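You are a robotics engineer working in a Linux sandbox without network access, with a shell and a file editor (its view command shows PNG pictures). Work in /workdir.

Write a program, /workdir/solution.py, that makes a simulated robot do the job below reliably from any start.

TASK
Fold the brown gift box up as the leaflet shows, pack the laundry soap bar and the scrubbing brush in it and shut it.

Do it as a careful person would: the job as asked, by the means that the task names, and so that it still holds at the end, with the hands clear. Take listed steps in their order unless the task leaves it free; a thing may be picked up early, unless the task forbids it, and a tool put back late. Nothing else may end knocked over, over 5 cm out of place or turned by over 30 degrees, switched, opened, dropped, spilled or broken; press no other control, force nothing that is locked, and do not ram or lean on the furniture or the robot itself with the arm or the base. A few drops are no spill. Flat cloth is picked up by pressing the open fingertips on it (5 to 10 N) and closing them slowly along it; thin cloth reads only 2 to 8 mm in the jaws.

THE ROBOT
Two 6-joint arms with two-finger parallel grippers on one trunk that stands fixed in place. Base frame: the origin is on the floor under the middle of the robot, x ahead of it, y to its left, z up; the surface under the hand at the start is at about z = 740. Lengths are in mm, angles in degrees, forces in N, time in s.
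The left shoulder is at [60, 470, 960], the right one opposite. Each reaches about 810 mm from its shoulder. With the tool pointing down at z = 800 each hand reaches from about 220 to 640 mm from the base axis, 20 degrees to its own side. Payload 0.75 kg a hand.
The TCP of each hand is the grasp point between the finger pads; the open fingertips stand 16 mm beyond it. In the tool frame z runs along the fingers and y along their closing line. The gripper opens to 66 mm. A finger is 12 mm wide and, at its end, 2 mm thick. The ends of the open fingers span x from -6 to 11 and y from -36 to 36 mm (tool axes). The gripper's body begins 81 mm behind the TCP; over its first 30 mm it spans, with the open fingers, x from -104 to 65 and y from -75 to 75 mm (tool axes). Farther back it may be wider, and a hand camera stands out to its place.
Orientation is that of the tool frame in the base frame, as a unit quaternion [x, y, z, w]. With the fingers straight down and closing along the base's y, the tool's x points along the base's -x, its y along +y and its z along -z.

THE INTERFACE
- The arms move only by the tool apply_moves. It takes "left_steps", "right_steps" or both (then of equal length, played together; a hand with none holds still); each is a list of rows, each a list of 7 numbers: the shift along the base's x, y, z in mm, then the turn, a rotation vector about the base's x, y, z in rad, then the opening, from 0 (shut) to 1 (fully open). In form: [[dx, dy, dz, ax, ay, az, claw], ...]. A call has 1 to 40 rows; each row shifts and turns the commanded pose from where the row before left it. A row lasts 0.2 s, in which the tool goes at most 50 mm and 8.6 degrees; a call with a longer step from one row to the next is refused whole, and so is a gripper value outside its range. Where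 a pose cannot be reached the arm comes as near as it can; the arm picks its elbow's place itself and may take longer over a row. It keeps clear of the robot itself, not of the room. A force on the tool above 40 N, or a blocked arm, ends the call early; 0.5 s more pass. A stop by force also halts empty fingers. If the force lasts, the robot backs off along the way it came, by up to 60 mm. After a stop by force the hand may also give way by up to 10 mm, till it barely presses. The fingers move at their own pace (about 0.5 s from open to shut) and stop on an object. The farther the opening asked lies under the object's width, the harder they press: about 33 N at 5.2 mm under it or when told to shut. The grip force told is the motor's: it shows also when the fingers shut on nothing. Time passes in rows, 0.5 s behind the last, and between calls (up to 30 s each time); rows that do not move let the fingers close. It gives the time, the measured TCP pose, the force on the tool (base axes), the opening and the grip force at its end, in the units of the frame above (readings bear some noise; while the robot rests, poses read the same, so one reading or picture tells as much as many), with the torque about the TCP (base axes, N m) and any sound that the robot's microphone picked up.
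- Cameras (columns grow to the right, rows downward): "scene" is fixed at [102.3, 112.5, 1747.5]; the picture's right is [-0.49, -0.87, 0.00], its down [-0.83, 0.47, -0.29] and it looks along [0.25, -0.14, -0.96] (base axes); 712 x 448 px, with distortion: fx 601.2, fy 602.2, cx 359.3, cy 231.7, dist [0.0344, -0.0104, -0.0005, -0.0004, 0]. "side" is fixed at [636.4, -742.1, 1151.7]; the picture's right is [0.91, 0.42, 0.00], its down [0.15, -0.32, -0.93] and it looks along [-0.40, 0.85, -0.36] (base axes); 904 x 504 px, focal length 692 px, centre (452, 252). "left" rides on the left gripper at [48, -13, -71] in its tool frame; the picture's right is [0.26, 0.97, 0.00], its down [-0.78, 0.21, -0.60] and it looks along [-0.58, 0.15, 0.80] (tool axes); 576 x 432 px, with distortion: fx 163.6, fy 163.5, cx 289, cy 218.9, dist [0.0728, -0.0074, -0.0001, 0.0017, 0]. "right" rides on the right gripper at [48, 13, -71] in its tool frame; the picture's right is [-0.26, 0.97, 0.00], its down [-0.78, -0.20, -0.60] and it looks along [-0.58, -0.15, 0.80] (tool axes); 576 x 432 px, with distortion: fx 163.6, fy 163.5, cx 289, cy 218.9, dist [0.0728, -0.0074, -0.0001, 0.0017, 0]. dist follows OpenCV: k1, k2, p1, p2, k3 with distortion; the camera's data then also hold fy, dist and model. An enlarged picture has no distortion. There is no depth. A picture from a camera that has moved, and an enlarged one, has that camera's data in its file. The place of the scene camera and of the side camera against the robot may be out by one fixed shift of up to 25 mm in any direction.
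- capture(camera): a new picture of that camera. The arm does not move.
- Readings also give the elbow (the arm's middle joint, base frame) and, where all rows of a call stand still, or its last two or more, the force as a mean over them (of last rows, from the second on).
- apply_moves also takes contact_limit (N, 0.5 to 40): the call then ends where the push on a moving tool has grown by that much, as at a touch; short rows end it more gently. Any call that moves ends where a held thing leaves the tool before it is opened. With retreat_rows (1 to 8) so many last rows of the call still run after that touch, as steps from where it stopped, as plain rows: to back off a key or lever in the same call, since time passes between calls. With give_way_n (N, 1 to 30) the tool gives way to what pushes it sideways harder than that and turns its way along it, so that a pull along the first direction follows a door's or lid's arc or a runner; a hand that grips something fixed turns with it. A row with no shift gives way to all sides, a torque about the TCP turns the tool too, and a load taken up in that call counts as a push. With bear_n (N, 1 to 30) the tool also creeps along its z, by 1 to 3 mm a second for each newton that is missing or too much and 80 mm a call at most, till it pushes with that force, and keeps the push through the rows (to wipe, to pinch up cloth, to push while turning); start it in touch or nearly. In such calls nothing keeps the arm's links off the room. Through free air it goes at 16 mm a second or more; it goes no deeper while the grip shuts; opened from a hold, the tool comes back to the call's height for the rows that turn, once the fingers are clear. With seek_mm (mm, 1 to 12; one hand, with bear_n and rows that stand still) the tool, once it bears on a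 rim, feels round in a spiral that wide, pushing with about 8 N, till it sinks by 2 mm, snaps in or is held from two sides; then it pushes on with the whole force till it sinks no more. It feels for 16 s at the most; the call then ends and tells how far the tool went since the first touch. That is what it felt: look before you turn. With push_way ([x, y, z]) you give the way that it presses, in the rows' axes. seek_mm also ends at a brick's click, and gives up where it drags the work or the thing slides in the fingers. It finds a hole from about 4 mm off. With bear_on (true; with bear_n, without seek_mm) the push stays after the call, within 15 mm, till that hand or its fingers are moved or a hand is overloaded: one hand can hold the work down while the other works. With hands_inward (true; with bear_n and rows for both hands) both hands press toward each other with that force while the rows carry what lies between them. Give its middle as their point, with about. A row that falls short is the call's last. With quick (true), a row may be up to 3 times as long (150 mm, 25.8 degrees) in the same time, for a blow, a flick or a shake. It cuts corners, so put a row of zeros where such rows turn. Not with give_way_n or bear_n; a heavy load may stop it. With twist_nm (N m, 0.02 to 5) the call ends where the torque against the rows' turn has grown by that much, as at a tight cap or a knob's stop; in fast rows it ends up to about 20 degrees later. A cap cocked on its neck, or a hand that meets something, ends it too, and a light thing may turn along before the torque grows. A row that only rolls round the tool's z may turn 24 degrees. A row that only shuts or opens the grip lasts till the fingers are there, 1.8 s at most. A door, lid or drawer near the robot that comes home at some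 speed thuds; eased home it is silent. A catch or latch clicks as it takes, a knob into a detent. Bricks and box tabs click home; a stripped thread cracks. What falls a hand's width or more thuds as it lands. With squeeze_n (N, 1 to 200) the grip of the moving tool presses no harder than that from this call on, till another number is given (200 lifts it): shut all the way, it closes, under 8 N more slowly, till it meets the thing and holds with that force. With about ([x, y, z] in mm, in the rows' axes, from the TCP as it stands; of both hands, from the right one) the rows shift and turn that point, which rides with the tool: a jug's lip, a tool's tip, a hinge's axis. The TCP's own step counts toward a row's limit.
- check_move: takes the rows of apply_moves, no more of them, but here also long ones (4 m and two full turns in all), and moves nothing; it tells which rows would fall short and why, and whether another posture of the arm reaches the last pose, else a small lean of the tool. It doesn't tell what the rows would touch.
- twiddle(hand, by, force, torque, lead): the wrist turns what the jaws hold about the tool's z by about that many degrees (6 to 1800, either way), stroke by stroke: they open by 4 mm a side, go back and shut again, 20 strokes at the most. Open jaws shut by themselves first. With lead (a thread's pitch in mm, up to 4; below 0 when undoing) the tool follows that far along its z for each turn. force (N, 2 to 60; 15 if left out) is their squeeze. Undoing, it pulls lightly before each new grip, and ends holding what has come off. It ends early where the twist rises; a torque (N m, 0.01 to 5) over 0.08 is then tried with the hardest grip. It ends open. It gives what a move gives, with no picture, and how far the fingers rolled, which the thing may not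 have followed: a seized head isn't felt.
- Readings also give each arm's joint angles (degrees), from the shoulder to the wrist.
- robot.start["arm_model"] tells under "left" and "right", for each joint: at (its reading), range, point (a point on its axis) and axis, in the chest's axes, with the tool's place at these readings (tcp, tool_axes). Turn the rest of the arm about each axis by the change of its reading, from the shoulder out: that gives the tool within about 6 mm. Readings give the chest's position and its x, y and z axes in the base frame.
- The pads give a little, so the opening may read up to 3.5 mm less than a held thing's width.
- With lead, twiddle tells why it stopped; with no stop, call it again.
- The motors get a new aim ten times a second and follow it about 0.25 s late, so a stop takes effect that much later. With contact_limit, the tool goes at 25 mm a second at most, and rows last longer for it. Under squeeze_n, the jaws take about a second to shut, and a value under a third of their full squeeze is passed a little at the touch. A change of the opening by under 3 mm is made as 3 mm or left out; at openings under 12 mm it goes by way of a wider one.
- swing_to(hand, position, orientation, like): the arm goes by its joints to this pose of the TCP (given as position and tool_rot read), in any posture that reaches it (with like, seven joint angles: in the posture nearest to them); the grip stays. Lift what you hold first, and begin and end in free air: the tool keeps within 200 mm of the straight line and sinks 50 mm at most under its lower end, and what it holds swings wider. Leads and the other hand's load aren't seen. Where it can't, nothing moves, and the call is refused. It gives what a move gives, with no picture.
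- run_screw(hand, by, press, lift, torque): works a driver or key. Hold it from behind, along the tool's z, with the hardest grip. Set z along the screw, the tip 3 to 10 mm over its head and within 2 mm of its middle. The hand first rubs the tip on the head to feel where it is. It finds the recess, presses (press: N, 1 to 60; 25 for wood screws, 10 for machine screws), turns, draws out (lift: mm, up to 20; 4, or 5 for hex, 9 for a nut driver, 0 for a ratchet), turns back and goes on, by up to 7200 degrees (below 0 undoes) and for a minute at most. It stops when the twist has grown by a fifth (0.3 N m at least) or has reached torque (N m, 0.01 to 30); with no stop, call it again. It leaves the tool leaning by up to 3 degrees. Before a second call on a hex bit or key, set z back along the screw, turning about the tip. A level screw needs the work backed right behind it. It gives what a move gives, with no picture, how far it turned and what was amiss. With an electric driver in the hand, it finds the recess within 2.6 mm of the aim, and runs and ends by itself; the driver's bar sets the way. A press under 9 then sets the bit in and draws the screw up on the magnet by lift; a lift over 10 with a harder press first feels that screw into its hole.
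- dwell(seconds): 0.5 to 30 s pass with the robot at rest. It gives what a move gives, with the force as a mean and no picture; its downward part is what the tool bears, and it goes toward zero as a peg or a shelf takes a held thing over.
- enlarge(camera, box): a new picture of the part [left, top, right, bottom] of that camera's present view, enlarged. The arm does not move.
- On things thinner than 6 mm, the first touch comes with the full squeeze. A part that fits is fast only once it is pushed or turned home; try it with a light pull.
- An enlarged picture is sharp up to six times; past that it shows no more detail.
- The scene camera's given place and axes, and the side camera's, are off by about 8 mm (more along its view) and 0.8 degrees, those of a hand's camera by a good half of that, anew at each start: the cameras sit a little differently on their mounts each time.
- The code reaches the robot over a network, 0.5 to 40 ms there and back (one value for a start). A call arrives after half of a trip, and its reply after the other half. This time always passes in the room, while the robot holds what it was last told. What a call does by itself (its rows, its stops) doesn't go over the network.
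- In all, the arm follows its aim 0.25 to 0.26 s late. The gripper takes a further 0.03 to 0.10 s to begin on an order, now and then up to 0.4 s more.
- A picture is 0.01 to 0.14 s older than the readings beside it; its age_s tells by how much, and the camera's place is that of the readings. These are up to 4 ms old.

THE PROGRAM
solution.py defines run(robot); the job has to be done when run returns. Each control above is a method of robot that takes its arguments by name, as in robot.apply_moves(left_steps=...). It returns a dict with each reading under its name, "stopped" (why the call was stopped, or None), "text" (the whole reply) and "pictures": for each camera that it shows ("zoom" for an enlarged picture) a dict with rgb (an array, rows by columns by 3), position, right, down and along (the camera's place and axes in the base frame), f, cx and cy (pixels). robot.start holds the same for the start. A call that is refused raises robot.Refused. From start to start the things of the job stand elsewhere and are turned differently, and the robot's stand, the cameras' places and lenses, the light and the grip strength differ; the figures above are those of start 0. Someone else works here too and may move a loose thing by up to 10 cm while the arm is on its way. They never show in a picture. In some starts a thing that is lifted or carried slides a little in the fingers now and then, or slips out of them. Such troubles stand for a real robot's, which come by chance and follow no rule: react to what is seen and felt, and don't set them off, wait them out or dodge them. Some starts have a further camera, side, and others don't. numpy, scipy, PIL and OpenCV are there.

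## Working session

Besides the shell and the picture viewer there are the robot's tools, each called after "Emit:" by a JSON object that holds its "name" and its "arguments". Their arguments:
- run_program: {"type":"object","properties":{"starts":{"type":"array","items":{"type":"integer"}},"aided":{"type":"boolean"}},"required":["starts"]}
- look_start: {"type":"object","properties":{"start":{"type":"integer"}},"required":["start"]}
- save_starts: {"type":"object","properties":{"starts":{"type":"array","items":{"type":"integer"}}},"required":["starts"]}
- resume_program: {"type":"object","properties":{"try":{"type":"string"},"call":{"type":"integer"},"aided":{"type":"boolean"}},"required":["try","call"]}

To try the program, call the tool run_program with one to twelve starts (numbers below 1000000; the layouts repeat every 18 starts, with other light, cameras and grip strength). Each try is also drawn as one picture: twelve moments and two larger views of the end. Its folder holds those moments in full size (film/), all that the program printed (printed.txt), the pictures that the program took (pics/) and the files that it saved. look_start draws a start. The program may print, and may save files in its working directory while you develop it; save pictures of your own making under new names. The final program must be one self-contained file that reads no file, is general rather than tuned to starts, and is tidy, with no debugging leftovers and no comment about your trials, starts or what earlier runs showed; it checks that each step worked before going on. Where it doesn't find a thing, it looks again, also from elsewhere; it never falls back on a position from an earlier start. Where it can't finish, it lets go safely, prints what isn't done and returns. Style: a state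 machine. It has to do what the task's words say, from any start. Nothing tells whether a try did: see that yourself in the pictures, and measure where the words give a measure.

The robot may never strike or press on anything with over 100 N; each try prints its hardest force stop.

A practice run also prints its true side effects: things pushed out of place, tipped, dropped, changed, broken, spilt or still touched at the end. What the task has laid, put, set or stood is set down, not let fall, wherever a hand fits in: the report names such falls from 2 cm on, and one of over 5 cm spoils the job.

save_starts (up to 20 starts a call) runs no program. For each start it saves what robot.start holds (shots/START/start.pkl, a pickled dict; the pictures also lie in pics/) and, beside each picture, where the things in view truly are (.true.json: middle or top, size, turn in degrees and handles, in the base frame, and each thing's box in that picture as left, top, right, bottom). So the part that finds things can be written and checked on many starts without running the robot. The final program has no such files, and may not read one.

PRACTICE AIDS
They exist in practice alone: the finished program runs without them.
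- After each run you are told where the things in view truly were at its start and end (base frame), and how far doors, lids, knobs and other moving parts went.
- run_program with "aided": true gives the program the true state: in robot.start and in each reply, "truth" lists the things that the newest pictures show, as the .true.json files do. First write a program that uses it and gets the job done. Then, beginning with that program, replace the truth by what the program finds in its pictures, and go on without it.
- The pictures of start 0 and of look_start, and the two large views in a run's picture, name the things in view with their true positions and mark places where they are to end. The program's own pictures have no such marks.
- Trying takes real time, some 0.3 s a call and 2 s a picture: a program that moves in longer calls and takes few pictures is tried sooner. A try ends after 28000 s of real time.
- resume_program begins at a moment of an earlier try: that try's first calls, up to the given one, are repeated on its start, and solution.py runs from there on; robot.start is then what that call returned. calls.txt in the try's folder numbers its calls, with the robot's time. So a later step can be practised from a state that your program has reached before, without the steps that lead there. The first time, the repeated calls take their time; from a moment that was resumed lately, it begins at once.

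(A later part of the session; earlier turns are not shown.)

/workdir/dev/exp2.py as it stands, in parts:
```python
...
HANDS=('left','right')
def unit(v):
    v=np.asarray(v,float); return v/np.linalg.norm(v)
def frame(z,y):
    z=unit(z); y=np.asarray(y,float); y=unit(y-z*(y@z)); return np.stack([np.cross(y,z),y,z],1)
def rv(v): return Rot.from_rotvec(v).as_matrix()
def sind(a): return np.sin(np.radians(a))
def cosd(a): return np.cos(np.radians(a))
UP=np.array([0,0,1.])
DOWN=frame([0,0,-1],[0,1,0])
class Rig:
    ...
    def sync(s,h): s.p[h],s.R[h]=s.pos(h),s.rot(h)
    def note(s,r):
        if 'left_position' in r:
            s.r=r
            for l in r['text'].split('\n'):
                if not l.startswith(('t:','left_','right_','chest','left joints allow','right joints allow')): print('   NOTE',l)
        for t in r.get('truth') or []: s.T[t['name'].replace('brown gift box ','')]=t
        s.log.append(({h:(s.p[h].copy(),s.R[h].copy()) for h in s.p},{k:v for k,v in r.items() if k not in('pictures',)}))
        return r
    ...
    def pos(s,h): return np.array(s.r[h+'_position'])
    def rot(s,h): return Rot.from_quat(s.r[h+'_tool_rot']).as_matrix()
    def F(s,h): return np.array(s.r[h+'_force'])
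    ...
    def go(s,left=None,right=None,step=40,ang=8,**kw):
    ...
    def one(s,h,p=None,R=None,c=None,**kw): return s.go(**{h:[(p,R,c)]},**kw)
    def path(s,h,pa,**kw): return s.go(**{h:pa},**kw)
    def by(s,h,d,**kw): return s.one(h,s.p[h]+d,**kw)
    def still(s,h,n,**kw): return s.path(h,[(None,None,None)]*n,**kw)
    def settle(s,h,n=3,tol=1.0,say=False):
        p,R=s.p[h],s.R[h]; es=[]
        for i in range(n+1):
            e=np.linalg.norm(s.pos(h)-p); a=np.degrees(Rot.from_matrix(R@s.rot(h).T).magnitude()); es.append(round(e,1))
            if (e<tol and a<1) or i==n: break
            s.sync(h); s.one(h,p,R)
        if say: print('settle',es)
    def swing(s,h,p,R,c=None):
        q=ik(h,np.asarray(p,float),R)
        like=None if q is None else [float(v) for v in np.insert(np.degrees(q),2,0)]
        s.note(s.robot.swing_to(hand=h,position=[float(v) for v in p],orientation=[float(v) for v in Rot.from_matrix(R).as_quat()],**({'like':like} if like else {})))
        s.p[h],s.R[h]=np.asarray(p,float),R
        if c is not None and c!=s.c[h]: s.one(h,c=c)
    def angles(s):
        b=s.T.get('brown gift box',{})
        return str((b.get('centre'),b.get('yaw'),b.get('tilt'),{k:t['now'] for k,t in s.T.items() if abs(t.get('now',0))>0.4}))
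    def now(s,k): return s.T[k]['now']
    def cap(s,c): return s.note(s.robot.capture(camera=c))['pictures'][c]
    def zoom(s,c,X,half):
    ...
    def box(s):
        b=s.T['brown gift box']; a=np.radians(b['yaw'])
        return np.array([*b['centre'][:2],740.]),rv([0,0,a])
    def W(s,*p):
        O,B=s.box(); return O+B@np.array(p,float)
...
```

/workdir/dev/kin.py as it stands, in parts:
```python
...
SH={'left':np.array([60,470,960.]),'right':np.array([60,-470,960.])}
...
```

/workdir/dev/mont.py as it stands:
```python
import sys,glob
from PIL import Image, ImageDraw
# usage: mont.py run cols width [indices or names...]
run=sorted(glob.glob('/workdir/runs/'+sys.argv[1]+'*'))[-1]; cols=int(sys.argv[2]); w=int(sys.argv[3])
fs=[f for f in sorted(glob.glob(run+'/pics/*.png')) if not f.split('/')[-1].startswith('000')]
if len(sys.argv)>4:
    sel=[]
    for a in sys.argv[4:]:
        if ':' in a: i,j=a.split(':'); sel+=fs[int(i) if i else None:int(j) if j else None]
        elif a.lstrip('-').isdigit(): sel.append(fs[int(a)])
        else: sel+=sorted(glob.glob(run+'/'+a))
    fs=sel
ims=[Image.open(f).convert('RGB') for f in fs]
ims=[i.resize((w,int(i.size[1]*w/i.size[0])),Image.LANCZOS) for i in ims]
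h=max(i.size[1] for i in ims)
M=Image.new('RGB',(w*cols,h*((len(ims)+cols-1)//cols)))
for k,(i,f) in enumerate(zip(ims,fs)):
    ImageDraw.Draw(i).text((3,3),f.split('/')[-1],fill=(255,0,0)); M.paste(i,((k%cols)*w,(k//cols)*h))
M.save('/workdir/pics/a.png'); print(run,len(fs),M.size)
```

Emit:
{"name": "run_program", "arguments": {"starts": [12], "aided": true}}

```text
start 12: the program ran to its end; ended at 72 s after 54 calls; force stops 0; side effects: gift box is still touched; picture: runs/014_start12/film.png
truly, at the start (base frame, mm): brown gift box middle [440.0, 101.0, 741.0], turned -1.0 degrees; laundry soap bar middle [421.0, -251.0, 754.0], turned -123.0 degrees; brown gift box inside top [440.0, 103.0, 743.0], turned -1.0 degrees; scrubbing brush middle [598.0, -252.0, 755.0], turned 65.0 degrees; brown gift box inner wall middle [437.0, -67.0, 741.0], turned to -0.0 degrees (shut 90.0, open 0.0); brown gift box left side middle [320.0, 104.0, 741.0], turned to 0.0 degrees (shut 90.0, open 0.0); brown gift box left back ear middle [323.0, 206.0, 741.0], turned to 0.0 degrees (shut 90.0, open 0.0); brown gift box wall top middle [437.0, -36.0, 741.0], turned to -0.0 degrees (shut 90.0, open 0.0); brown gift box left front ear middle [318.0, 1.0, 741.0], turned to -0.0 degrees (shut 90.0, open 0.0); brown gift box back wall middle [443.0, 207.0, 741.0], turned to -0.0 degrees (shut 90.0, open 0.0); brown gift box front wall middle [438.0, -4.0, 741.0], turned to -0.0 degrees (shut 90.0, open 0.0); brown gift box left lid wing middle [336.0, 312.0, 741.0], turned to 0.0 degrees (shut 90.0, open 0.0); brown gift box right front ear middle [558.0, -4.0, 741.0], turned to -0.0 degrees (shut 90.0, open 0.0); brown gift box lid middle [445.0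, 306.0, 741.0], turned to 0.0 degrees (shut 90.0, open 0.0); brown gift box right side middle [560.0, 99.0, 741.0], turned to -0.0 degrees (shut 90.0, open 0.0); brown gift box right back ear middle [562.0, 201.0, 741.0], turned to 0.0 degrees (shut 90.0, open 0.0)
truly, at the end (base frame, mm): brown gift box middle [447.0, 102.0, 741.0], turned 1.0 degrees; laundry soap bar middle [421.0, -251.0, 754.0], turned -123.0 degrees; brown gift box inside top [447.0, 104.0, 743.0], turned 1.0 degrees; scrubbing brush middle [598.0, -252.0, 755.0], turned 65.0 degrees; brown gift box left side middle [327.0, 100.0, 742.0], turned to 0.9 degrees (shut 90.0, open 0.0); brown gift box right side middle [567.0, 104.0, 742.0], turned to 0.0 degrees (shut 90.0, open 0.0); brown gift box back wall middle [445.0, 208.0, 741.0], turned to 0.0 degrees (shut 90.0, open 0.0); brown gift box left front ear middle [329.0, -2.0, 742.0], turned to 0.0 degrees (shut 90.0, open 0.0); brown gift box left back ear middle [326.0, 203.0, 742.0], turned to 0.0 degrees (shut 90.0, open 0.0); brown gift box front wall middle [449.0, -3.0, 742.0], turned to 0.0 degrees (shut 90.0, open 0.0); brown gift box right back ear middle [565.0, 207.0, 742.0], turned to 0.0 degrees (shut 90.0, open 0.0); brown gift box right front ear middle [569.0, 2.0, 742.0], turned to 0.0 degrees (shut 90.0, open 0.0); brown gift box wall top middle [449.0, -35.0, 742.0], turned to -0.0 degrees (shut 90.0, open 0.0); brown gift box inner wall middle [450.0, -66.0, 742.0], turned to -0.0 degrees (shut 90.0, open 0.0); brown gift box lid middle [444.0, 308.0, 741.0], turned to -0.0 degrees (shut 90.0, open 0.0); brown gift box right lid wing middle [553.0, 313.0, 742.0], turned to 0.0 degrees (shut 90.0, open 0.0)
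truly, parts that move: brown gift box inner wall turns from 90 (shut) to 0 (open) degrees: -0 at the start, -0 to -0 on the way, -0 at the end; brown gift box left side turns from 90 (shut) to 0 (open) degrees: 0 at the start, 0 to 4.1 on the way, 0.9 at the end; brown gift box left back ear turns from 90 (shut) to 0 (open) degrees: 0 at the start, 0 to 0 on the way, 0 at the end; brown gift box wall top turns from 90 (shut) to 0 (open) degrees: -0 at the start, -0 to -0 on the way, -0 at the end; brown gift box left front ear turns from 90 (shut) to 0 (open) degrees: -0 at the start, -0 to -0 on the way, 0 at the end; brown gift box back wall turns from 90 (shut) to 0 (open) degrees: -0 at the start, -0 to -0 on the way, 0 at the end; brown gift box front wall turns from 90 (shut) to 0 (open) degrees: -0 at the start, -0 to -0 on the way, 0 at the end; brown gift box left lid wing turns from 90 (shut) to 0 (open) degrees: 0 at the start, 0 to 0 on the way, 0 at the end
s far as the arm can: row 1 (row 1: joint 6 at its end (1 is at the shoulder); short by 14.0 mm and 6.0 degrees)
settle [np.float64(14.6), np.float64(13.6), np.float64(13.6), np.float64(12.9)]
   above [-157.7   -1.5   24.1] F [-0.5  0.8  2.5] side 0.7 t 30.0
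   down [-158.2   -0.6   15.5] F [-0.7  3.2  1.3] side 0.7 t 32.1
   slid [-144.1    2.9    2.1] F [-7.4  8.8  5.1] side 0.0 t 35.7
   push [-143.9    1.6    2. ] F [-8.1  7.5  5. ] side 0.0 t 36.4
   up [-143.8    1.7    3.1] F [-6.2  3.1 -0.9] side 0.9 t 37.7
   up [-143.8    2.7    3.9] F [-4.7 -1.3 -4.5] side 1.5 t 39.0
([445.0, 103.0, 741.0], 0.0, 0, {'left side': 0.6})
trial 10 4 bear
settle [np.float64(10.5), np.float64(3.6), np.float64(1.5), np.float64(1.4)]
   above [-162.1   -1.    11. ] F [-0.9  2.4  1. ] side 0.6 t 44.4
   down [-162.2   -0.7    1. ] F [-4.4  6.6 13.4] side 0.6 t 46.5
   slid [-145.6   -0.4    0.7] F [-9.  11.1 12. ] side -0.0 t 50.0
   push [-145.4   -0.4    0.8] F [-11.   13.9  15.9] side -0.0 t 52.1
   up [-145.8   -1.1    1.3] F [-7.1  6.5 -0.2] side 0.5 t 53.5
   up [-145.     0.3    5.4] F [-6.3  3.3 -0.4] side 4.1 t 54.8
([447.0, 102.0, 741.0], 1.0, 0, {'left side': 0.9})
trial 25 1 bear
   NOTE left hand out of reach, approached as far as the arm can: row 2 (row 2: joint 6 at its end (1 is at the shoulder); short by 12.0 mm and 6.0 degrees)
   NOTE left hand out of reach, approached as far as the arm can: row 2 (row 2: joint 6 at its end (1 is at the shoulder); short by 8.0 mm and 1.0 degrees)
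   NOTE left hand out of reach, approached as far as the arm can: row 1 (row 1: joint 6 at its end (1 is at the shoulder); short by 11.0 mm and 7.0 degrees)
   NOTE left hand out of reach, approached as far as the arm can: row 1 (row 1: joint 6 at its end (1 is at the shoulder); short by 11.0 mm and 7.0 degrees)
   NOTE left hand out of reach, approached as far as the arm can: row 1 (row 1: joint 6 at its end (1 is at the shoulder); short by 11.0 mm and 7.0 degrees)
settle [np.float64(10.9), np.float64(10.8), np.float64(10.8), np.float64(10.4)]
   above [-157.9   -0.6   21.3] F [-1.1  2.2  2.2] side 0.9 t 60.2
   down [-156.9   -0.2   17.6] F [0.3 1.6 2.8] side 0.9 t 62.3
   slid [-136.1    1.9    6.3] F [-2.7  5.3  1.8] side 0.9 t 65.9
   push [-111.2   -1.1    6.3] F [-4.1  5.5  1.6] side 0.9 t 68.0
   up [-103.6   -1.9   10.8] F [-5.7  4.6  0.5] side 0.9 t 69.3
   up [-98.1  -2.7  15.3] F [-6.4  6.  -0.5] side 0.9 t 70.6
([447.0, 102.0, 741.0], 1.0, 0, {'left side': 0.9})
```

```bash
cd /workdir; cat runs/014*/printed.txt | cut -c1-150 | head -32; python3 - <<'E'
import pickle,numpy as np
L=pickle.load(open('runs/014_start12/log.pkl','rb'))
for c,r in L[::4]:
    if 'left_position' in r: print(r['t'],r['left_joint angles'],r['right_joint angles'],r['right_force'])
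print(L[7][1]['text'])
E
python3 dev/mont.py 014 2 700 '*zoom.png'
```

```text
([440.0, 101.0, 741.0], -1.0, 0, {})
settle [np.float64(4.9), np.float64(2.7), np.float64(1.6), np.float64(0.9)]
anchor [58.5  5.7 11.5] [-2.4 -2.9 13.6] ([443.0, 105.0, 741.0], -1.0, 0, {})
trial 10 2 plain
settle [np.float64(4.9), np.float64(1.0)]
   above [-161.6   -0.7   12.5] F [-1.8  2.5  2.2] side 0.0 t 15.7
   down [-161.4   -2.5    5.4] F [-1.   0.7  2.4] side 0.0 t 17.8
   slid [-146.    -0.6    0.7] F [-6.9  6.6  3.5] side 0.0 t 21.3
   push [-145.1   -2.1    0.9] F [-7.1  6.4  2.2] side -0.0 t 22.0
   up [-146.    -1.9    1.8] F [-4.8  1.7 -1.7] side 0.9 t 23.3
   up [-146.1   -1.2    3.5] F [-3.  -1.4 -2.7] side 2.3 t 24.7
([444.0, 105.0, 741.0], -1.0, 0, {'left side': 0.7})
trial 25 2 plain
   NOTE left hand out of reach, approached as far as the arm can: row 2 (row 2: joint 6 at its end (1 is at the shoulder); short by 7.0 mm and 5.0 deg
   NOTE left hand out of reach, approached as far as the arm can: row 2 (row 2: joint 6 at its end (1 is at the shoulder); short by 9.0 mm and 1.0 deg
   NOTE left hand out of reach, approached as far as the arm can: row 1 (row 1: joint 6 at its end (1 is at the shoulder); short by 14.0 mm and 6.0 de
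   NOTE left hand out of reach, approached as far as the arm can: row 1 (row 1: joint 6 at its end (1 is at the shoulder); short by 13.0 mm and 6.0 de
   NOTE left hand out of reach, approached as far as the arm can: row 1 (row 1: joint 6 at its end (1 is at the shoulder); short by 14.0 mm and 6.0 de
settle [np.float64(14.6), np.float64(13.6), np.float64(13.6), np.float64(12.9)]
   above [-157.7   -1.5   24.1] F [-0.5  0.8  2.5] side 0.7 t 30.0
   down [-158.2   -0.6   15.5] F [-0.7  3.2  1.3] side 0.7 t 32.1
   slid [-144.1    2.9    2.1] F [-7.4  8.8  5.1] side 0.0 t 35.7
   push [-143.9    1.6    2. ] F [-8.1  7.5  5. ] side 0.0 t 36.4
   up [-143.8    1.7    3.1] F [-6.2  3.1 -0.9] side 0.9 t 37.7
   up [-143.8    2.7    3.9] F [-4.7 -1.3 -4.5] side 1.5 t 39.0
([445.0, 103.0, 741.0], 0.0, 0, {'left side': 0.6})
trial 10 4 bear
settle [np.float64(10.5), np.float64(3.6), np.float64(1.5), np.float64(1.4)]
   above [-162.1   -1.    11. ] F [-0.9  2.4  1. ] side 0.6 t 44.4
   down [-162.2   -0.7    1. ] F [-4.4  6.6 13.4] side 0.6 t 46.5
   slid [-145.6   -0.4    0.7] F [-9.  11.1 12. ] side -0.0 t 50.0
   push [-145.4   -0.4    0.8] F [-11.   13.9  15.9] side -0.0 t 52.1
0.0 [51.6, 14.8, 0.0, 81.0, 0.2, 85.3, 51.3] [38.3, 16.9, 0.0, 85.1, 0.1, 78.8, 38.1] [0.1, -0.6, -0.5]
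7.4 [33.1, 1.3, 0.0, 120.6, -1.2, 59.0, 123.7] [52.3, 63.2, 0.0, 53.7, 3.9, 19.0, -4.5] [-5.0, -6.7, 3.1]
12.2 [33.1, 1.3, 0.0, 120.6, -1.2, 59.0, 123.7] [52.7, 66.5, 0.0, 48.8, 0.6, 16.8, -1.0] [-2.4, -2.9, 13.6]
17.8 [60.9, 32.5, 0.0, 104.7, -14.4, 38.1, 161.0] [52.7, 66.7, 0.0, 48.6, 0.6, 16.5, -1.0] [-2.1, -2.9, 14.7]
24.7 [58.7, 34.5, 0.0, 101.1, -12.6, 40.8, 155.8] [52.7, 66.7, 0.0, 48.6, 0.6, 16.5, -1.0] [-1.6, -3.4, 14.8]
27.9 [64.5, 28.5, 0.0, 108.4, -29.1, 37.0, 172.8] [52.7, 66.7, 0.0, 48.6, 0.6, 16.5, -1.0] [-2.1, -3.5, 15.4]
32.1 [64.3, 30.0, 0.0, 108.3, -29.3, 35.9, 172.7] [52.7, 66.7, 0.0, 48.6, 0.6, 16.5, -1.0] [-1.1, -3.1, 16.1]
39.0 [62.3, 33.1, 0.0, 105.2, -28.1, 36.4, 170.8] [52.7, 66.8, 0.0, 48.5, 0.6, 16.5, -1.0] [-2.0, -2.4, 14.7]
42.2 [60.8, 30.5, 0.0, 103.9, -13.5, 40.7, 162.8] [52.7, 66.8, 0.0, 48.5, 0.6, 16.4, -1.0] [-1.6, -2.4, 16.1]
46.5 [60.8, 33.8, 0.0, 103.1, -13.6, 39.0, 160.9] [52.7, 66.8, 0.0, 48.5, 0.6, 16.4, -1.1] [0.5, -1.8, 15.3]
54.8 [58.6, 35.2, 0.0, 99.0, -12.0, 42.0, 155.3] [52.7, 66.8, 0.0, 48.4, 0.6, 16.2, -1.0] [-1.8, -2.2, 14.8]
58.1 [64.3, 30.4, 0.0, 105.8, -27.8, 38.1, 172.8] [52.7, 66.9, 0.0, 48.4, 0.6, 16.2, -1.0] [-1.9, -2.6, 15.5]
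62.3 [64.2, 30.9, 0.0, 105.8, -28.0, 37.7, 172.8] [52.7, 66.9, 0.0, 48.4, 0.6, 16.2, -1.0] [-1.3, -2.6, 16.3]
70.6 [57.1, 35.5, 0.0, 97.2, -24.0, 39.6, 163.5] [51.4, 67.0, 0.0, 48.2, 0.5, 16.2, -0.5] [1.0, -3.9, 14.9]
t: 9.7
left_position: [328.3, 299.6, 900.1]
left_tool_rot: [0.707, -0.707, -0.01, -0.007]
left_force: [4.9, -2.5, -0.4]
left_moment: [0.06, 0.16, 0.0]
left_width: 66.1
left_grasp_force: 0.0
left_joint angles: [33.1, 1.3, 0.0, 120.6, -1.2, 59.0, 123.7]
left_elbow: [116.0, 433.9, 1259.0]
right_position: [487.4, 91.4, 766.2]
right_tool_rot: [-0.414, 0.827, 0.169, 0.341]
right_force: [-6.1, -7.6, 2.8]
right_moment: [0.12, -0.04, -0.03]
right_width: 0.0
right_grasp_force: 25.6
right_joint angles: [52.7, 63.8, 0.0, 52.1, 0.7, 19.5, -1.1]
right_elbow: [239.1, -235.0, 1039.0]
right joints allow a turn about the tool's z of: [180.0, -170.0]
chest position: [-0.2, -0.1, 960.1]
chest axes: [[1.0, 0.0, 0.0], [0.0, 1.0, 0.0], [0.0, 0.0, 1.0]]Traceback (most recent call last):
  File "/workdir/dev/mont.py", line 15, in <module>
    h=max(i.size[1] for i in ims)
ValueError: max() iterable argument is empty
```

View /workdir/pics/a.png

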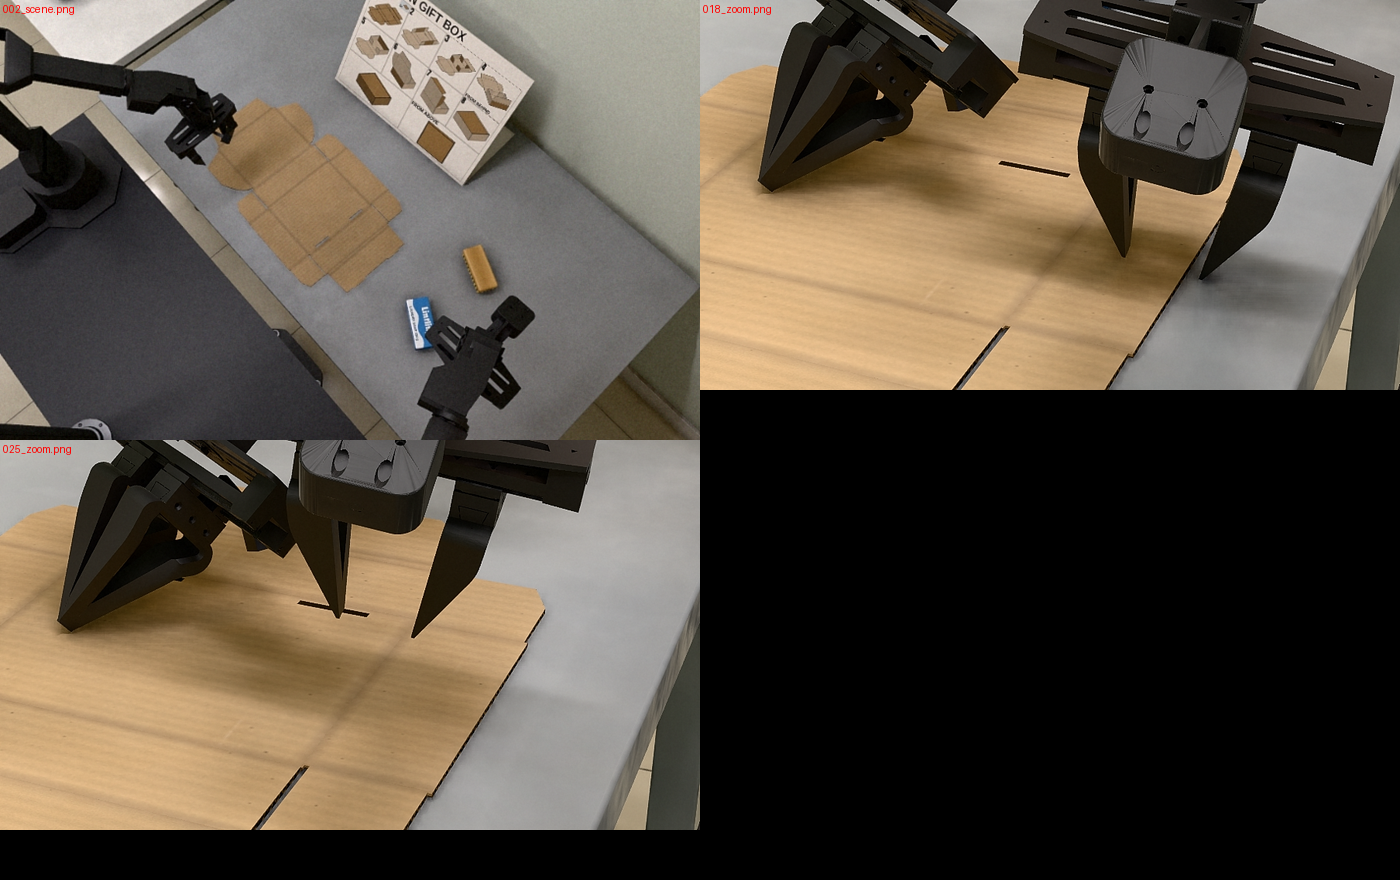

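```bash
cd /workdir; python3 dev/mont.py 014 2 600 'pics/*zoom.png'
```

```text
/workdir/runs/014_start12 4 (1200, 668)
```

View /workdir/pics/a.png

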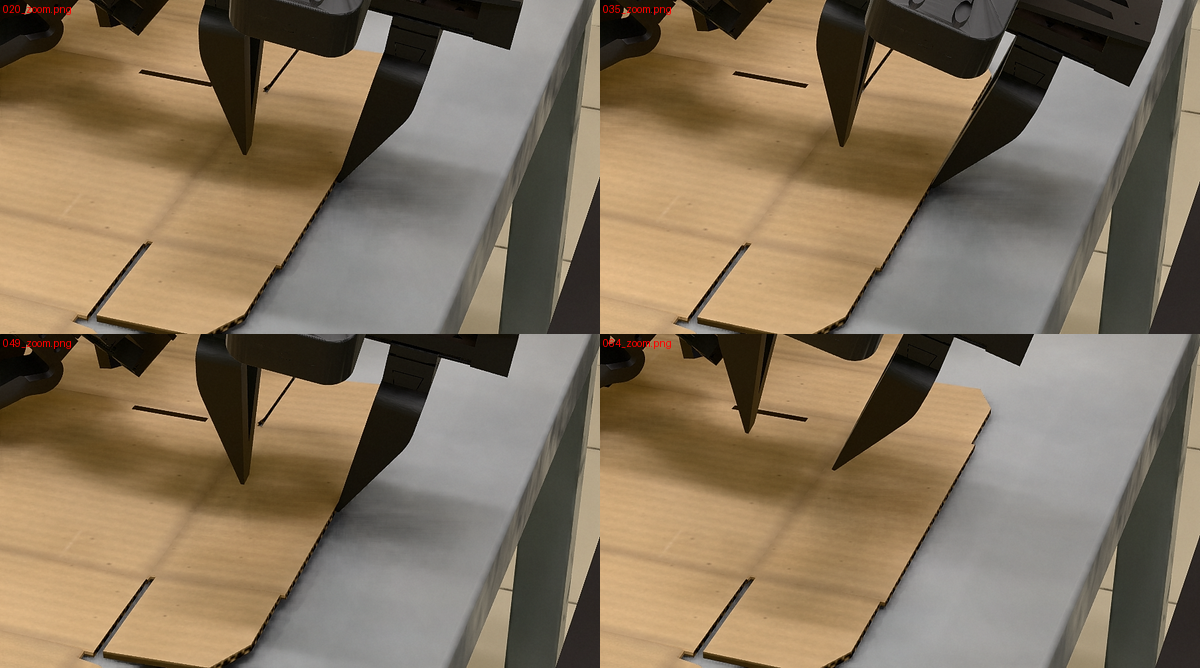

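```bash
cd /workdir
cat > dev/e5.py <<'E'
def main(g):
    h='left'
    g.go(left=[([330,300,900],frame([0,0,-1],[1,0,0]),1)],right=[([350,-370,1030],DOWN,0)])
    g.cap('scene'); W=g.W
    O,B=g.box(); print(g.angles())
    d=unit([420,560,0]); z=unit(d+[0,0,-1]); Ra=frame(z,np.cross([0,0,1],d))
    g.one('right',W(65,-10,60)-16*z,Ra); g.one('right',W(65,-10,18)-16*z,step=15); g.settle('right')
    g.still('right',10,bear_n=15,push_way=[0,0,-1],bear_on=True); print('anchor',g.pos('right')+16*z-W(0,0,0),g.F('right'),g.angles())
    c=0.6
    def S(tag): 
        O,B=g.box(); t=B.T@(g.pos(h)+g.rot(h)@[0,-33*c,16]-O)
        print('  ',tag,t,'r',np.hypot(t[0]+91.5,t[2]-1.4).round(1),'F',B.T@g.F(h),'side',g.now('left side'),'t',g.r['t'])
    lean,bn=15,3
    O,B=g.box()
    R=frame(B@[sind(lean),0,-cosd(lean)],B@[1,0,0])
    tip=lambda x,z:(O+B@[x,0,z]-R@[0,-33*c,16],R,c)
    arc=lambda a,r:tip(-91.5-r*cosd(a),1.4+r*sind(a))
    g.path(h,[tip(-162,40)]); g.path(h,[tip(-162,8)],step=15); g.settle(h); S('above')
    g.still(h,8,bear_n=bn,push_way=[0,0,-1]); S('down'); g.sync(h)
    g.by(h,B@[22,0,0],step=1.5,bear_n=bn,push_way=[0,0,-1]); S('slid')
    for a in (15,30,45,60,75,90): g.path(h,[arc(a,45)],step=3); S(a)
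    g.zoom('side',W(-70,0,40),160)
    if g.now('left side')<30: return
    for a in (90,110,130,150,170,185,200):
        g.path(h,[arc(b,42) for b in range(70,a+1,5)],step=10); S(a); x=g.now('left side')
        if a in(130,185): g.zoom('side',W(-70,0,40),160)
        g.path(h,[arc(b,42) for b in range(a,9,-20)],step=20); print(a,x,'->',g.now('left side'))
    g.note(g.robot.dwell(seconds=15)); S('later')
    g.path(h,[arc(b,42) for b in range(40,201,10)],step=10); g.note(g.robot.dwell(seconds=15)); S('held')
    g.path(h,[arc(b,42) for b in range(190,29,-10)],step=10); S('  back')
    g.zoom('side',W(-70,0,40),160); print(g.angles())
E
cat dev/kin.py dev/exp2.py dev/e5.py > solution.py
```

```text
(no output)
```

Emit:
{"name": "run_program", "arguments": {"starts": [12], "aided": true}}

```text
start 12: the program ran to its end; ended at 31 s after 22 calls; force stops 0; side effects: gift box is still touched; picture: runs/015_start12/film.png
truly, at the start (base frame, mm): brown gift box middle [440.0, 101.0, 741.0], turned -1.0 degrees; laundry soap bar middle [421.0, -251.0, 754.0], turned -123.0 degrees; brown gift box inside top [440.0, 103.0, 743.0], turned -1.0 degrees; scrubbing brush middle [598.0, -252.0, 755.0], turned 65.0 degrees; brown gift box inner wall middle [437.0, -67.0, 741.0], turned to -0.0 degrees (shut 90.0, open 0.0); brown gift box left side middle [320.0, 104.0, 741.0], turned to 0.0 degrees (shut 90.0, open 0.0); brown gift box left back ear middle [323.0, 206.0, 741.0], turned to 0.0 degrees (shut 90.0, open 0.0); brown gift box wall top middle [437.0, -36.0, 741.0], turned to -0.0 degrees (shut 90.0, open 0.0); brown gift box left front ear middle [318.0, 1.0, 741.0], turned to -0.0 degrees (shut 90.0, open 0.0); brown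 gift box back wall middle [443.0, 207.0, 741.0], turned to -0.0 degrees (shut 90.0, open 0.0); brown gift box front wall middle [438.0, -4.0, 741.0], turned to -0.0 degrees (shut 90.0, open 0.0); brown gift box left lid wing middle [336.0, 312.0, 741.0], turned to 0.0 degrees (shut 90.0, open 0.0); brown gift box right front ear middle [558.0, -4.0, 741.0], turned to -0.0 degrees (shut 90.0, open 0.0); brown gift box lid middle [445.0, 306.0, 741.0], turned to 0.0 degrees (shut 90.0, open 0.0); brown gift box right side middle [560.0, 99.0, 741.0], turned to -0.0 degrees (shut 90.0, open 0.0); brown gift box right back ear middle [562.0, 201.0, 741.0], turned to 0.0 degrees (shut 90.0, open 0.0)
truly, at the end (base frame, mm): brown gift box middle [443.0, 105.0, 741.0], turned -1.0 degrees; laundry soap bar middle [421.0, -251.0, 754.0], turned -123.0 degrees; brown gift box inside top [443.0, 106.0, 743.0], turned -1.0 degrees; scrubbing brush middle [598.0, -252.0, 755.0], turned 65.0 degrees; brown gift box right side middle [563.0, 103.0, 742.0], turned to 0.0 degrees (shut 90.0, open 0.0); brown gift box left side middle [323.0, 107.0, 742.0], turned to 1.3 degrees (shut 90.0, open 0.0); brown gift box front wall middle [441.0, -1.0, 742.0], turned to 0.0 degrees (shut 90.0, open 0.0); brown gift box right front ear middle [561.0, 0.0, 742.0], turned to -0.0 degrees (shut 90.0, open 0.0); brown gift box back wall middle [445.0, 210.0, 741.0], turned to 0.0 degrees (shut 90.0, open 0.0); brown gift box left front ear middle [321.0, 4.0, 742.0], turned to -0.0 degrees (shut 90.0, open 0.0); brown gift box left back ear middle [325.0, 209.0, 742.0], turned to 0.0 degrees (shut 90.0, open 0.0); brown gift box right back ear middle [565.0, 205.0, 742.0], turned to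 0.0 degrees (shut 90.0, open 0.0); brown gift box wall top middle [440.0, -32.0, 742.0], turned to -0.0 degrees (shut 90.0, open 0.0); brown gift box inner wall middle [440.0, -64.0, 742.0], turned to -0.0 degrees (shut 90.0, open 0.0); brown gift box lid middle [447.0, 310.0, 742.0], turned to -0.0 degrees (shut 90.0, open 0.0); brown gift box left lid wing middle [338.0, 315.0, 742.0], turned to 0.0 degrees (shut 90.0, open 0.0)
truly, parts that move: brown gift box inner wall turns from 90 (shut) to 0 (open) degrees: -0 at the start, -0 to -0 on the way, -0 at the end; brown gift box left side turns from 90 (shut) to 0 (open) degrees: 0 at the start, 0 to 2 on the way, 1.3 at the end; brown gift box left back ear turns from 90 (shut) to 0 (open) degrees: 0 at the start, 0 to 0 on the way, 0 at the end; brown gift box wall top turns from 90 (shut) to 0 (open) degrees: -0 at the start, -0 to -0 on the way, -0 at the end; brown gift box left front ear turns from 90 (shut) to 0 (open) degrees: -0 at the start, -0 to -0 on the way, -0 at the end; brown gift box back wall turns from 90 (shut) to 0 (open) degrees: -0 at the start, -0 to -0 on the way, 0 at the end; brown gift box front wall turns from 90 (shut) to 0 (open) degrees: -0 at the start, -0 to -0 on the way, 0 at the end; brown gift box left lid wing turns from 90 (shut) to 0 (open) degrees: 0 at the start, 0 to 0 on the way, 0 at the end
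([440.0, 101.0, 741.0], -1.0, 0, {})
anchor [67.6 -5.1 11.7] [-3.2 -3.  13.8] ([443.0, 105.0, 741.0], -1.0, 0, {})
   above [-162.7   -0.1    6.8] r 71.4 F [-1.7  3.9  0.9] side 0.0 t 17.1
   down [-162.5   -0.5    2.1] r 71.0 F [-4.6  9.  10.4] side 0.0 t 19.2
   slid [-145.    -1.6    1.7] r 53.5 F [-7.1  7.6  6. ] side -0.0 t 22.7
   15 [-144.5   -2.     3.7] r 53.0 F [-4.9  3.1 -2.2] side 2.0 t 24.3
   30 [-133.     4.2   11. ] r 42.6 F [-0.1  0.4 -4.1] side 1.3 t 25.6
   45 [-126.4    3.3   20.2] r 39.7 F [ 0.7  0.  -4.1] side 1.3 t 26.9
   60 [-117.4    3.1   26.7] r 36.2 F [-0.1  0.6 -4.2] side 1.3 t 28.2
   75 [-106.6    2.    33.1] r 35.1 F [-0.9  1.2 -2.9] side 1.3 t 29.6
   90 [-93.3   0.3  40.8] r 39.4 F [-3.2  2.6 -1.7] side 1.3 t 30.9
```

```bash
cd /workdir; python3 - <<'E'
s=open('dev/e5.py').read()
s=s.replace("    for a in (15,30,45,60,75,90): g.path(h,[arc(a,45)],step=3); S(a)\n","""    g.still(h,5,bear_n=14,push_way=B@[1,0,0]); S('push')
    for k in range(5):
        g.by(h,[0,0,8],step=2,bear_n=14,push_way=B@[1,0,0]); S('up')
        if g.now('left side')>30: break
    g.zoom('side',W(-70,0,40),160); g.sync(h); g.p[h]+=B@[8,0,6]
    for a in (50,60,75,90): g.path(h,[arc(a,45)],step=3); S(a)
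""").replace("bear_n=15","bear_n=22")
open('dev/e5.py','w').write(s)
E
cat dev/kin.py dev/exp2.py dev/e5.py > solution.py
```

```text
(no output)
```

Emit:
{"name": "run_program", "arguments": {"starts": [12], "aided": true}}

```text
start 12: the program ran to its end; ended at 39 s after 27 calls; force stops 0; side effects: gift box is still touched; picture: runs/016_start12/film.png
truly, at the start (base frame, mm): brown gift box middle [440.0, 101.0, 741.0], turned -1.0 degrees; laundry soap bar middle [421.0, -251.0, 754.0], turned -123.0 degrees; brown gift box inside top [440.0, 103.0, 743.0], turned -1.0 degrees; scrubbing brush middle [598.0, -252.0, 755.0], turned 65.0 degrees; brown gift box inner wall middle [437.0, -67.0, 741.0], turned to -0.0 degrees (shut 90.0, open 0.0); brown gift box left side middle [320.0, 104.0, 741.0], turned to 0.0 degrees (shut 90.0, open 0.0); brown gift box left back ear middle [323.0, 206.0, 741.0], turned to 0.0 degrees (shut 90.0, open 0.0); brown gift box wall top middle [437.0, -36.0, 741.0], turned to -0.0 degrees (shut 90.0, open 0.0); brown gift box left front ear middle [318.0, 1.0, 741.0], turned to -0.0 degrees (shut 90.0, open 0.0); brown gift box back wall middle [443.0, 207.0, 741.0], turned to -0.0 degrees (shut 90.0, open 0.0); brown gift box front wall middle [438.0, -4.0, 741.0], turned to -0.0 degrees (shut 90.0, open 0.0); brown gift box left lid wing middle [336.0, 312.0, 741.0], turned to 0.0 degrees (shut 90.0, open 0.0); brown gift box right front ear middle [558.0, -4.0, 741.0], turned to -0.0 degrees (shut 90.0, open 0.0); brown gift box lid middle [445.0, 306.0, 741.0], turned to 0.0 degrees (shut 90.0, open 0.0); brown gift box right side middle [560.0, 99.0, 741.0], turned to -0.0 degrees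 (shut 90.0, open 0.0); brown gift box right back ear middle [562.0, 201.0, 741.0], turned to 0.0 degrees (shut 90.0, open 0.0)
truly, at the end (base frame, mm): brown gift box middle [449.0, 101.0, 741.0], turned 1.0 degrees; laundry soap bar middle [421.0, -251.0, 754.0], turned -123.0 degrees; brown gift box inside top [449.0, 103.0, 743.0], turned 1.0 degrees; scrubbing brush middle [598.0, -252.0, 755.0], turned 65.0 degrees; brown gift box right side middle [570.0, 104.0, 742.0], turned to 0.0 degrees (shut 90.0, open 0.0); brown gift box left side middle [329.0, 99.0, 742.0], turned to 0.8 degrees (shut 90.0, open 0.0); brown gift box left back ear middle [327.0, 201.0, 742.0], turned to 0.0 degrees (shut 90.0, open 0.0); brown gift box back wall middle [447.0, 207.0, 742.0], turned to 0.0 degrees (shut 90.0, open 0.0); brown gift box front wall middle [452.0, -4.0, 742.0], turned to 0.0 degrees (shut 90.0, open 0.0); brown gift box right back ear middle [567.0, 207.0, 742.0], turned to 0.0 degrees (shut 90.0, open 0.0); brown gift box right front ear middle [572.0, 2.0, 742.0], turned to 0.0 degrees (shut 90.0, open 0.0); brown gift box left front ear middle [332.0, -4.0, 742.0], turned to 0.0 degrees (shut 90.0, open 0.0); brown gift box wall top middle [453.0, -36.0, 742.0], turned to -0.0 degrees (shut 90.0, open 0.0); brown gift box inner wall middle [453.0, -67.0, 742.0], turned to -0.0 degrees (shut 90.0, open 0.0); brown gift box left lid wing middle [336.0, 308.0, 742.0], turned to 0.0 degrees (shut 90.0, open 0.0); brown gift box lid middle [445.0, 307.0, 742.0], turned to -0.0 degrees (shut 90.0, open 0.0)
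truly, parts that move: brown gift box inner wall turns from 90 (shut) to 0 (open) degrees: -0 at the start, -0 to -0 on the way, -0 at the end; brown gift box left side turns from 90 (shut) to 0 (open) degrees: 0 at the start, 0 to 1.8 on the way, 0.8 at the end; brown gift box left back ear turns from 90 (shut) to 0 (open) degrees: 0 at the start, 0 to 0 on the way, 0 at the end; brown gift box wall top turns from 90 (shut) to 0 (open) degrees: -0 at the start, -0 to -0 on the way, -0 at the end; brown gift box left front ear turns from 90 (shut) to 0 (open) degrees: -0 at the start, -0 to -0 on the way, 0 at the end; brown gift box back wall turns from 90 (shut) to 0 (open) degrees: -0 at the start, -0 to -0 on the way, 0 at the end; brown gift box front wall turns from 90 (shut) to 0 (open) degrees: -0 at the start, -0 to -0 on the way, 0 at the end; brown gift box left lid wing turns from 90 (shut) to 0 (open) degrees: 0 at the start, 0 to 0 on the way, 0 at the end
([440.0, 101.0, 741.0], -1.0, 0, {})
anchor [70.7 -1.4 11.4] [-3.9 -3.8 17.8] ([443.0, 105.0, 741.0], -1.0, 0, {})
   above [-162.2   -0.1    7.8] r 71.0 F [-3.4  5.9  2. ] side 0.0 t 17.1
   down [-161.5   -1.2    2.1] r 70.0 F [-4.2  4.3 10.9] side 0.0 t 19.2
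   slid [-145.4   -0.3    1.8] r 53.9 F [-8.   9.8 10.1] side 0.0 t 22.7
   push [-144.1   -1.7    1.6] r 52.6 F [-12.5   9.9  11.6] side 0.0 t 24.2
   up [-144.2   -0.9    3.2] r 52.8 F [-11.7   6.2   0.8] side 1.8 t 25.6
   up [-116.    10.9    9.6] r 25.9 F [-1.1  3.2 -1.1] side 0.8 t 26.9
   up [-95.8   4.9  23. ] r 22.0 F [-4.6  5.4  0.8] side 0.8 t 28.2
   up [-83.4   0.8  28.9] r 28.7 F [-7.9  5.7  0.5] side 0.8 t 29.5
   up [-74.2  -2.   35.2] r 38.0 F [-9.9  6.4 -0.6] side 0.8 t 30.9
   50 [-118.7   16.8   26.4] r 37.0 F [ 3.7 -7.  -2.7] side 0.8 t 35.6
   60 [-116.    19.7   27.4] r 35.7 F [-0.9  0.6 -3.5] side 0.8 t 36.7
   75 [-105.1   18.8   33.7] r 35.0 F [-0.7  1.2 -3.1] side 0.8 t 38.0
   90 [-92.4  15.7  41.6] r 40.2 F [-3.4  3.   0.2] side 0.8 t 39.3
```

```bash
cd /workdir; cat > dev/e6.py <<'E'
def main(g):
    rng=np.random.default_rng(0)
    g.go(left=[([330,400,950],DOWN,0)],right=[([350,-400,950],DOWN,0)])
    for P,lean in (((300,520),0),((560,520),30),((290,-100),10)):
        todo={}
        for h in HANDS:
            X=np.array([P[0],P[1]*(1 if h=='left' else -1),740.])
            if P[1]<0:
                if h=='left': continue
                X=np.array([290,-120,740.])
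            d=unit((X-SH[h])*[1,1,0]); R=frame(d*sind(lean)-UP*cosd(lean),np.cross(UP,d))
            g.swing(h,X+UP*70-16*R[:,2],R); todo[h]=X-16*R[:,2]
        g.go(**{h:[(p+UP*15,None,None)] for h,p in todo.items()},step=15)
        g.go(**{h:[(p-UP*8,None,None)] for h,p in todo.items()},step=4)
        for k in range(14):
            d=rng.normal(size=3)*[6,6,2.5]; w=rng.normal(size=3)*0.03
            if k==0: R0={h:g.R[h] for h in todo}
            g.go(**{h:[(p-UP*8+d,rv(w)@R0[h],None)] for h,p in todo.items()},step=5)
            print({h:(g.pos(h),g.F(h)) for h in todo})
        g.go(**{h:[(p+UP*80,R0[h],None)] for h,p in todo.items()},step=15)
E
cat dev/kin.py dev/exp2.py dev/e6.py > solution.py
```

```text
(no output)
```

Emit:
{"name": "run_program", "arguments": {"starts": [12]}}

```text
start 12: the program ran to its end; ended at 76 s after 57 calls; force stops 20, the hardest at 62 N; side effects: none; picture: runs/017_start12/film.png
truly, at the start (base frame, mm): brown gift box middle [440.0, 101.0, 741.0], turned -1.0 degrees; laundry soap bar middle [421.0, -251.0, 754.0], turned -123.0 degrees; brown gift box inside top [440.0, 103.0, 743.0], turned -1.0 degrees; scrubbing brush middle [598.0, -252.0, 755.0], turned 65.0 degrees; brown gift box inner wall middle [437.0, -67.0, 741.0], turned to -0.0 degrees (shut 90.0, open 0.0); brown gift box left side middle [320.0, 104.0, 741.0], turned to 0.0 degrees (shut 90.0, open 0.0); brown gift box left back ear middle [323.0, 206.0, 741.0], turned to 0.0 degrees (shut 90.0, open 0.0); brown gift box wall top middle [437.0, -36.0, 741.0], turned to -0.0 degrees (shut 90.0, open 0.0); brown gift box left front ear middle [318.0, 1.0, 741.0], turned to -0.0 degrees (shut 90.0, open 0.0); brown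 gift box back wall middle [443.0, 207.0, 741.0], turned to -0.0 degrees (shut 90.0, open 0.0); brown gift box front wall middle [438.0, -4.0, 741.0], turned to -0.0 degrees (shut 90.0, open 0.0); brown gift box left lid wing middle [336.0, 312.0, 741.0], turned to 0.0 degrees (shut 90.0, open 0.0); brown gift box right front ear middle [558.0, -4.0, 741.0], turned to -0.0 degrees (shut 90.0, open 0.0); brown gift box lid middle [445.0, 306.0, 741.0], turned to 0.0 degrees (shut 90.0, open 0.0); brown gift box right side middle [560.0, 99.0, 741.0], turned to -0.0 degrees (shut 90.0, open 0.0); brown gift box right back ear middle [562.0, 201.0, 741.0], turned to 0.0 degrees (shut 90.0, open 0.0)
truly, at the end (base frame, mm): brown gift box middle [440.0, 101.0, 741.0], turned -1.0 degrees; laundry soap bar middle [421.0, -251.0, 754.0], turned -123.0 degrees; brown gift box inside top [440.0, 103.0, 743.0], turned -1.0 degrees; scrubbing brush middle [598.0, -252.0, 755.0], turned 65.0 degrees; brown gift box left front ear middle [318.0, 1.0, 741.0], turned to -0.0 degrees (shut 90.0, open 0.0); brown gift box inner wall middle [437.0, -67.0, 741.0], turned to -0.0 degrees (shut 90.0, open 0.0); brown gift box lid flap middle [447.0, 402.0, 741.0], turned to 0.0 degrees (shut 90.0, open 0.0); brown gift box wall top middle [437.0, -36.0, 741.0], turned to -0.0 degrees (shut 90.0, open 0.0); brown gift box front wall middle [438.0, -4.0, 741.0], turned to -0.0 degrees (shut 90.0, open 0.0); brown gift box right lid wing middle [553.0, 308.0, 741.0], turned to 0.0 degrees (shut 90.0, open 0.0); brown gift box left side middle [320.0, 104.0, 741.0], turned to 0.0 degrees (shut 90.0, open 0.0); brown gift box lid middle [445.0, 306.0, 741.0], turned to 0.0 degrees (shut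 90.0, open 0.0); brown gift box right front ear middle [558.0, -4.0, 741.0], turned to -0.0 degrees (shut 90.0, open 0.0); brown gift box left lid wing middle [336.0, 312.0, 741.0], turned to 0.0 degrees (shut 90.0, open 0.0); brown gift box left back ear middle [323.0, 206.0, 741.0], turned to 0.0 degrees (shut 90.0, open 0.0); brown gift box right back ear middle [562.0, 201.0, 741.0], turned to 0.0 degrees (shut 90.0, open 0.0)
truly, parts that move: brown gift box inner wall turns from 90 (shut) to 0 (open) degrees: -0 at the start, -0 to -0 on the way, -0 at the end; brown gift box left side turns from 90 (shut) to 0 (open) degrees: 0 at the start, 0 to 0 on the way, 0 at the end; brown gift box left back ear turns from 90 (shut) to 0 (open) degrees: 0 at the start, 0 to 0 on the way, 0 at the end; brown gift box wall top turns from 90 (shut) to 0 (open) degrees: -0 at the start, -0 to -0 on the way, -0 at the end; brown gift box left front ear turns from 90 (shut) to 0 (open) degrees: -0 at the start, -0 to -0 on the way, -0 at the end; brown gift box back wall turns from 90 (shut) to 0 (open) degrees: -0 at the start, -0 to -0 on the way, -0 at the end; brown gift box front wall turns from 90 (shut) to 0 (open) degrees: -0 at the start, -0 to -0 on the way, -0 at the end; brown gift box left lid wing turns from 90 (shut) to 0 (open) degrees: 0 at the start, 0 to 0 on the way, 0 at the end
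,  35.3]))}
   NOTE stops so far: 17, the hardest at 62 N
{'right': (array([ 290.5, -123.1,  759.1]), array([0.3, 1.4, 4.5]))}
   NOTE stops so far: 17, the hardest at 62 N
{'right': (array([ 289.2, -123.2,  758.6]), array([ -9.1, -18.8,  24.6]))}
   NOTE stops so far: 17, the hardest at 62 N
{'right': (array([ 290.8, -123.9,  759.1]), array([-11.5, -16.4,  33. ]))}
   NOTE stops so far: 17, the hardest at 62 N
{'right': (array([ 289.4, -122.9,  758.8]), array([ -6.2, -13.8,  22.5]))}
   NOTE stops so far: 17, the hardest at 62 N
{'right': (array([ 289.6, -122.4,  758.7]), array([-6.5, -5.8, 13.8]))}
   NOTE stops so far: 18, the hardest at 62 N
   NOTE stopped in row 4 (right hand): the force on the tool passed its limit at 43 N (the readings are from after the stop); the commanded pose is now the measured one
STOPPED stopped in row 4 (right hand): the force on the tool passed its limit at 43 N (the readings are from after the stop); the commanded pose is now the measured one
{'right': (array([ 289.9, -122.2,  758.8]), array([-1.3, -0.8,  5.2]))}
   NOTE stops so far: 19, the hardest at 62 N
   NOTE stopped in row 3 (right hand): the force on the tool passed its limit at 45 N (the readings are from after the stop); the commanded pose is now the measured one
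STOPPED stopped in row 3 (right hand): the force on the tool passed its limit at 45 N (the readings are from after the stop); the commanded pose is now the measured one
{'right': (array([ 292.1, -124.7,  759.9]), array([-1.9, -2.9,  1. ]))}
   NOTE stops so far: 19, the hardest at 62 N
{'right': (array([ 291.7, -123.2,  759.4]), array([ -8.6, -19.5,  31.5]))}
   NOTE stops so far: 19, the hardest at 62 N
{'right': (array([ 290.5, -121.9,  758.8]), array([-2.6, -3.8, 17.9]))}
   NOTE stops so far: 19, the hardest at 62 N
{'right': (array([ 288.3, -123.7,  758.3]), array([-3.4, -7.4, 28.9]))}
   NOTE stops so far: 19, the hardest at 62 N
{'right': (array([ 291.1, -121.3,  758.7]), array([-10.6, -12.1,  23.5]))}
   NOTE stops so far: 20, the hardest at 62 N
   NOTE stopped in row 5 (right hand): the force on the tool passed its limit at 43 N (the readings are from after the stop); the commanded pose is now the measured one
STOPPED stopped in row 5 (right hand): the force on the tool passed its limit at 43 N (the readings are from after the stop); the commanded pose is now the measured one
{'right': (array([ 290.2, -121. ,  758.5]), array([ 0. , -0.6,  6.1]))}
   NOTE stops so far: 20, the hardest at 62 N
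```

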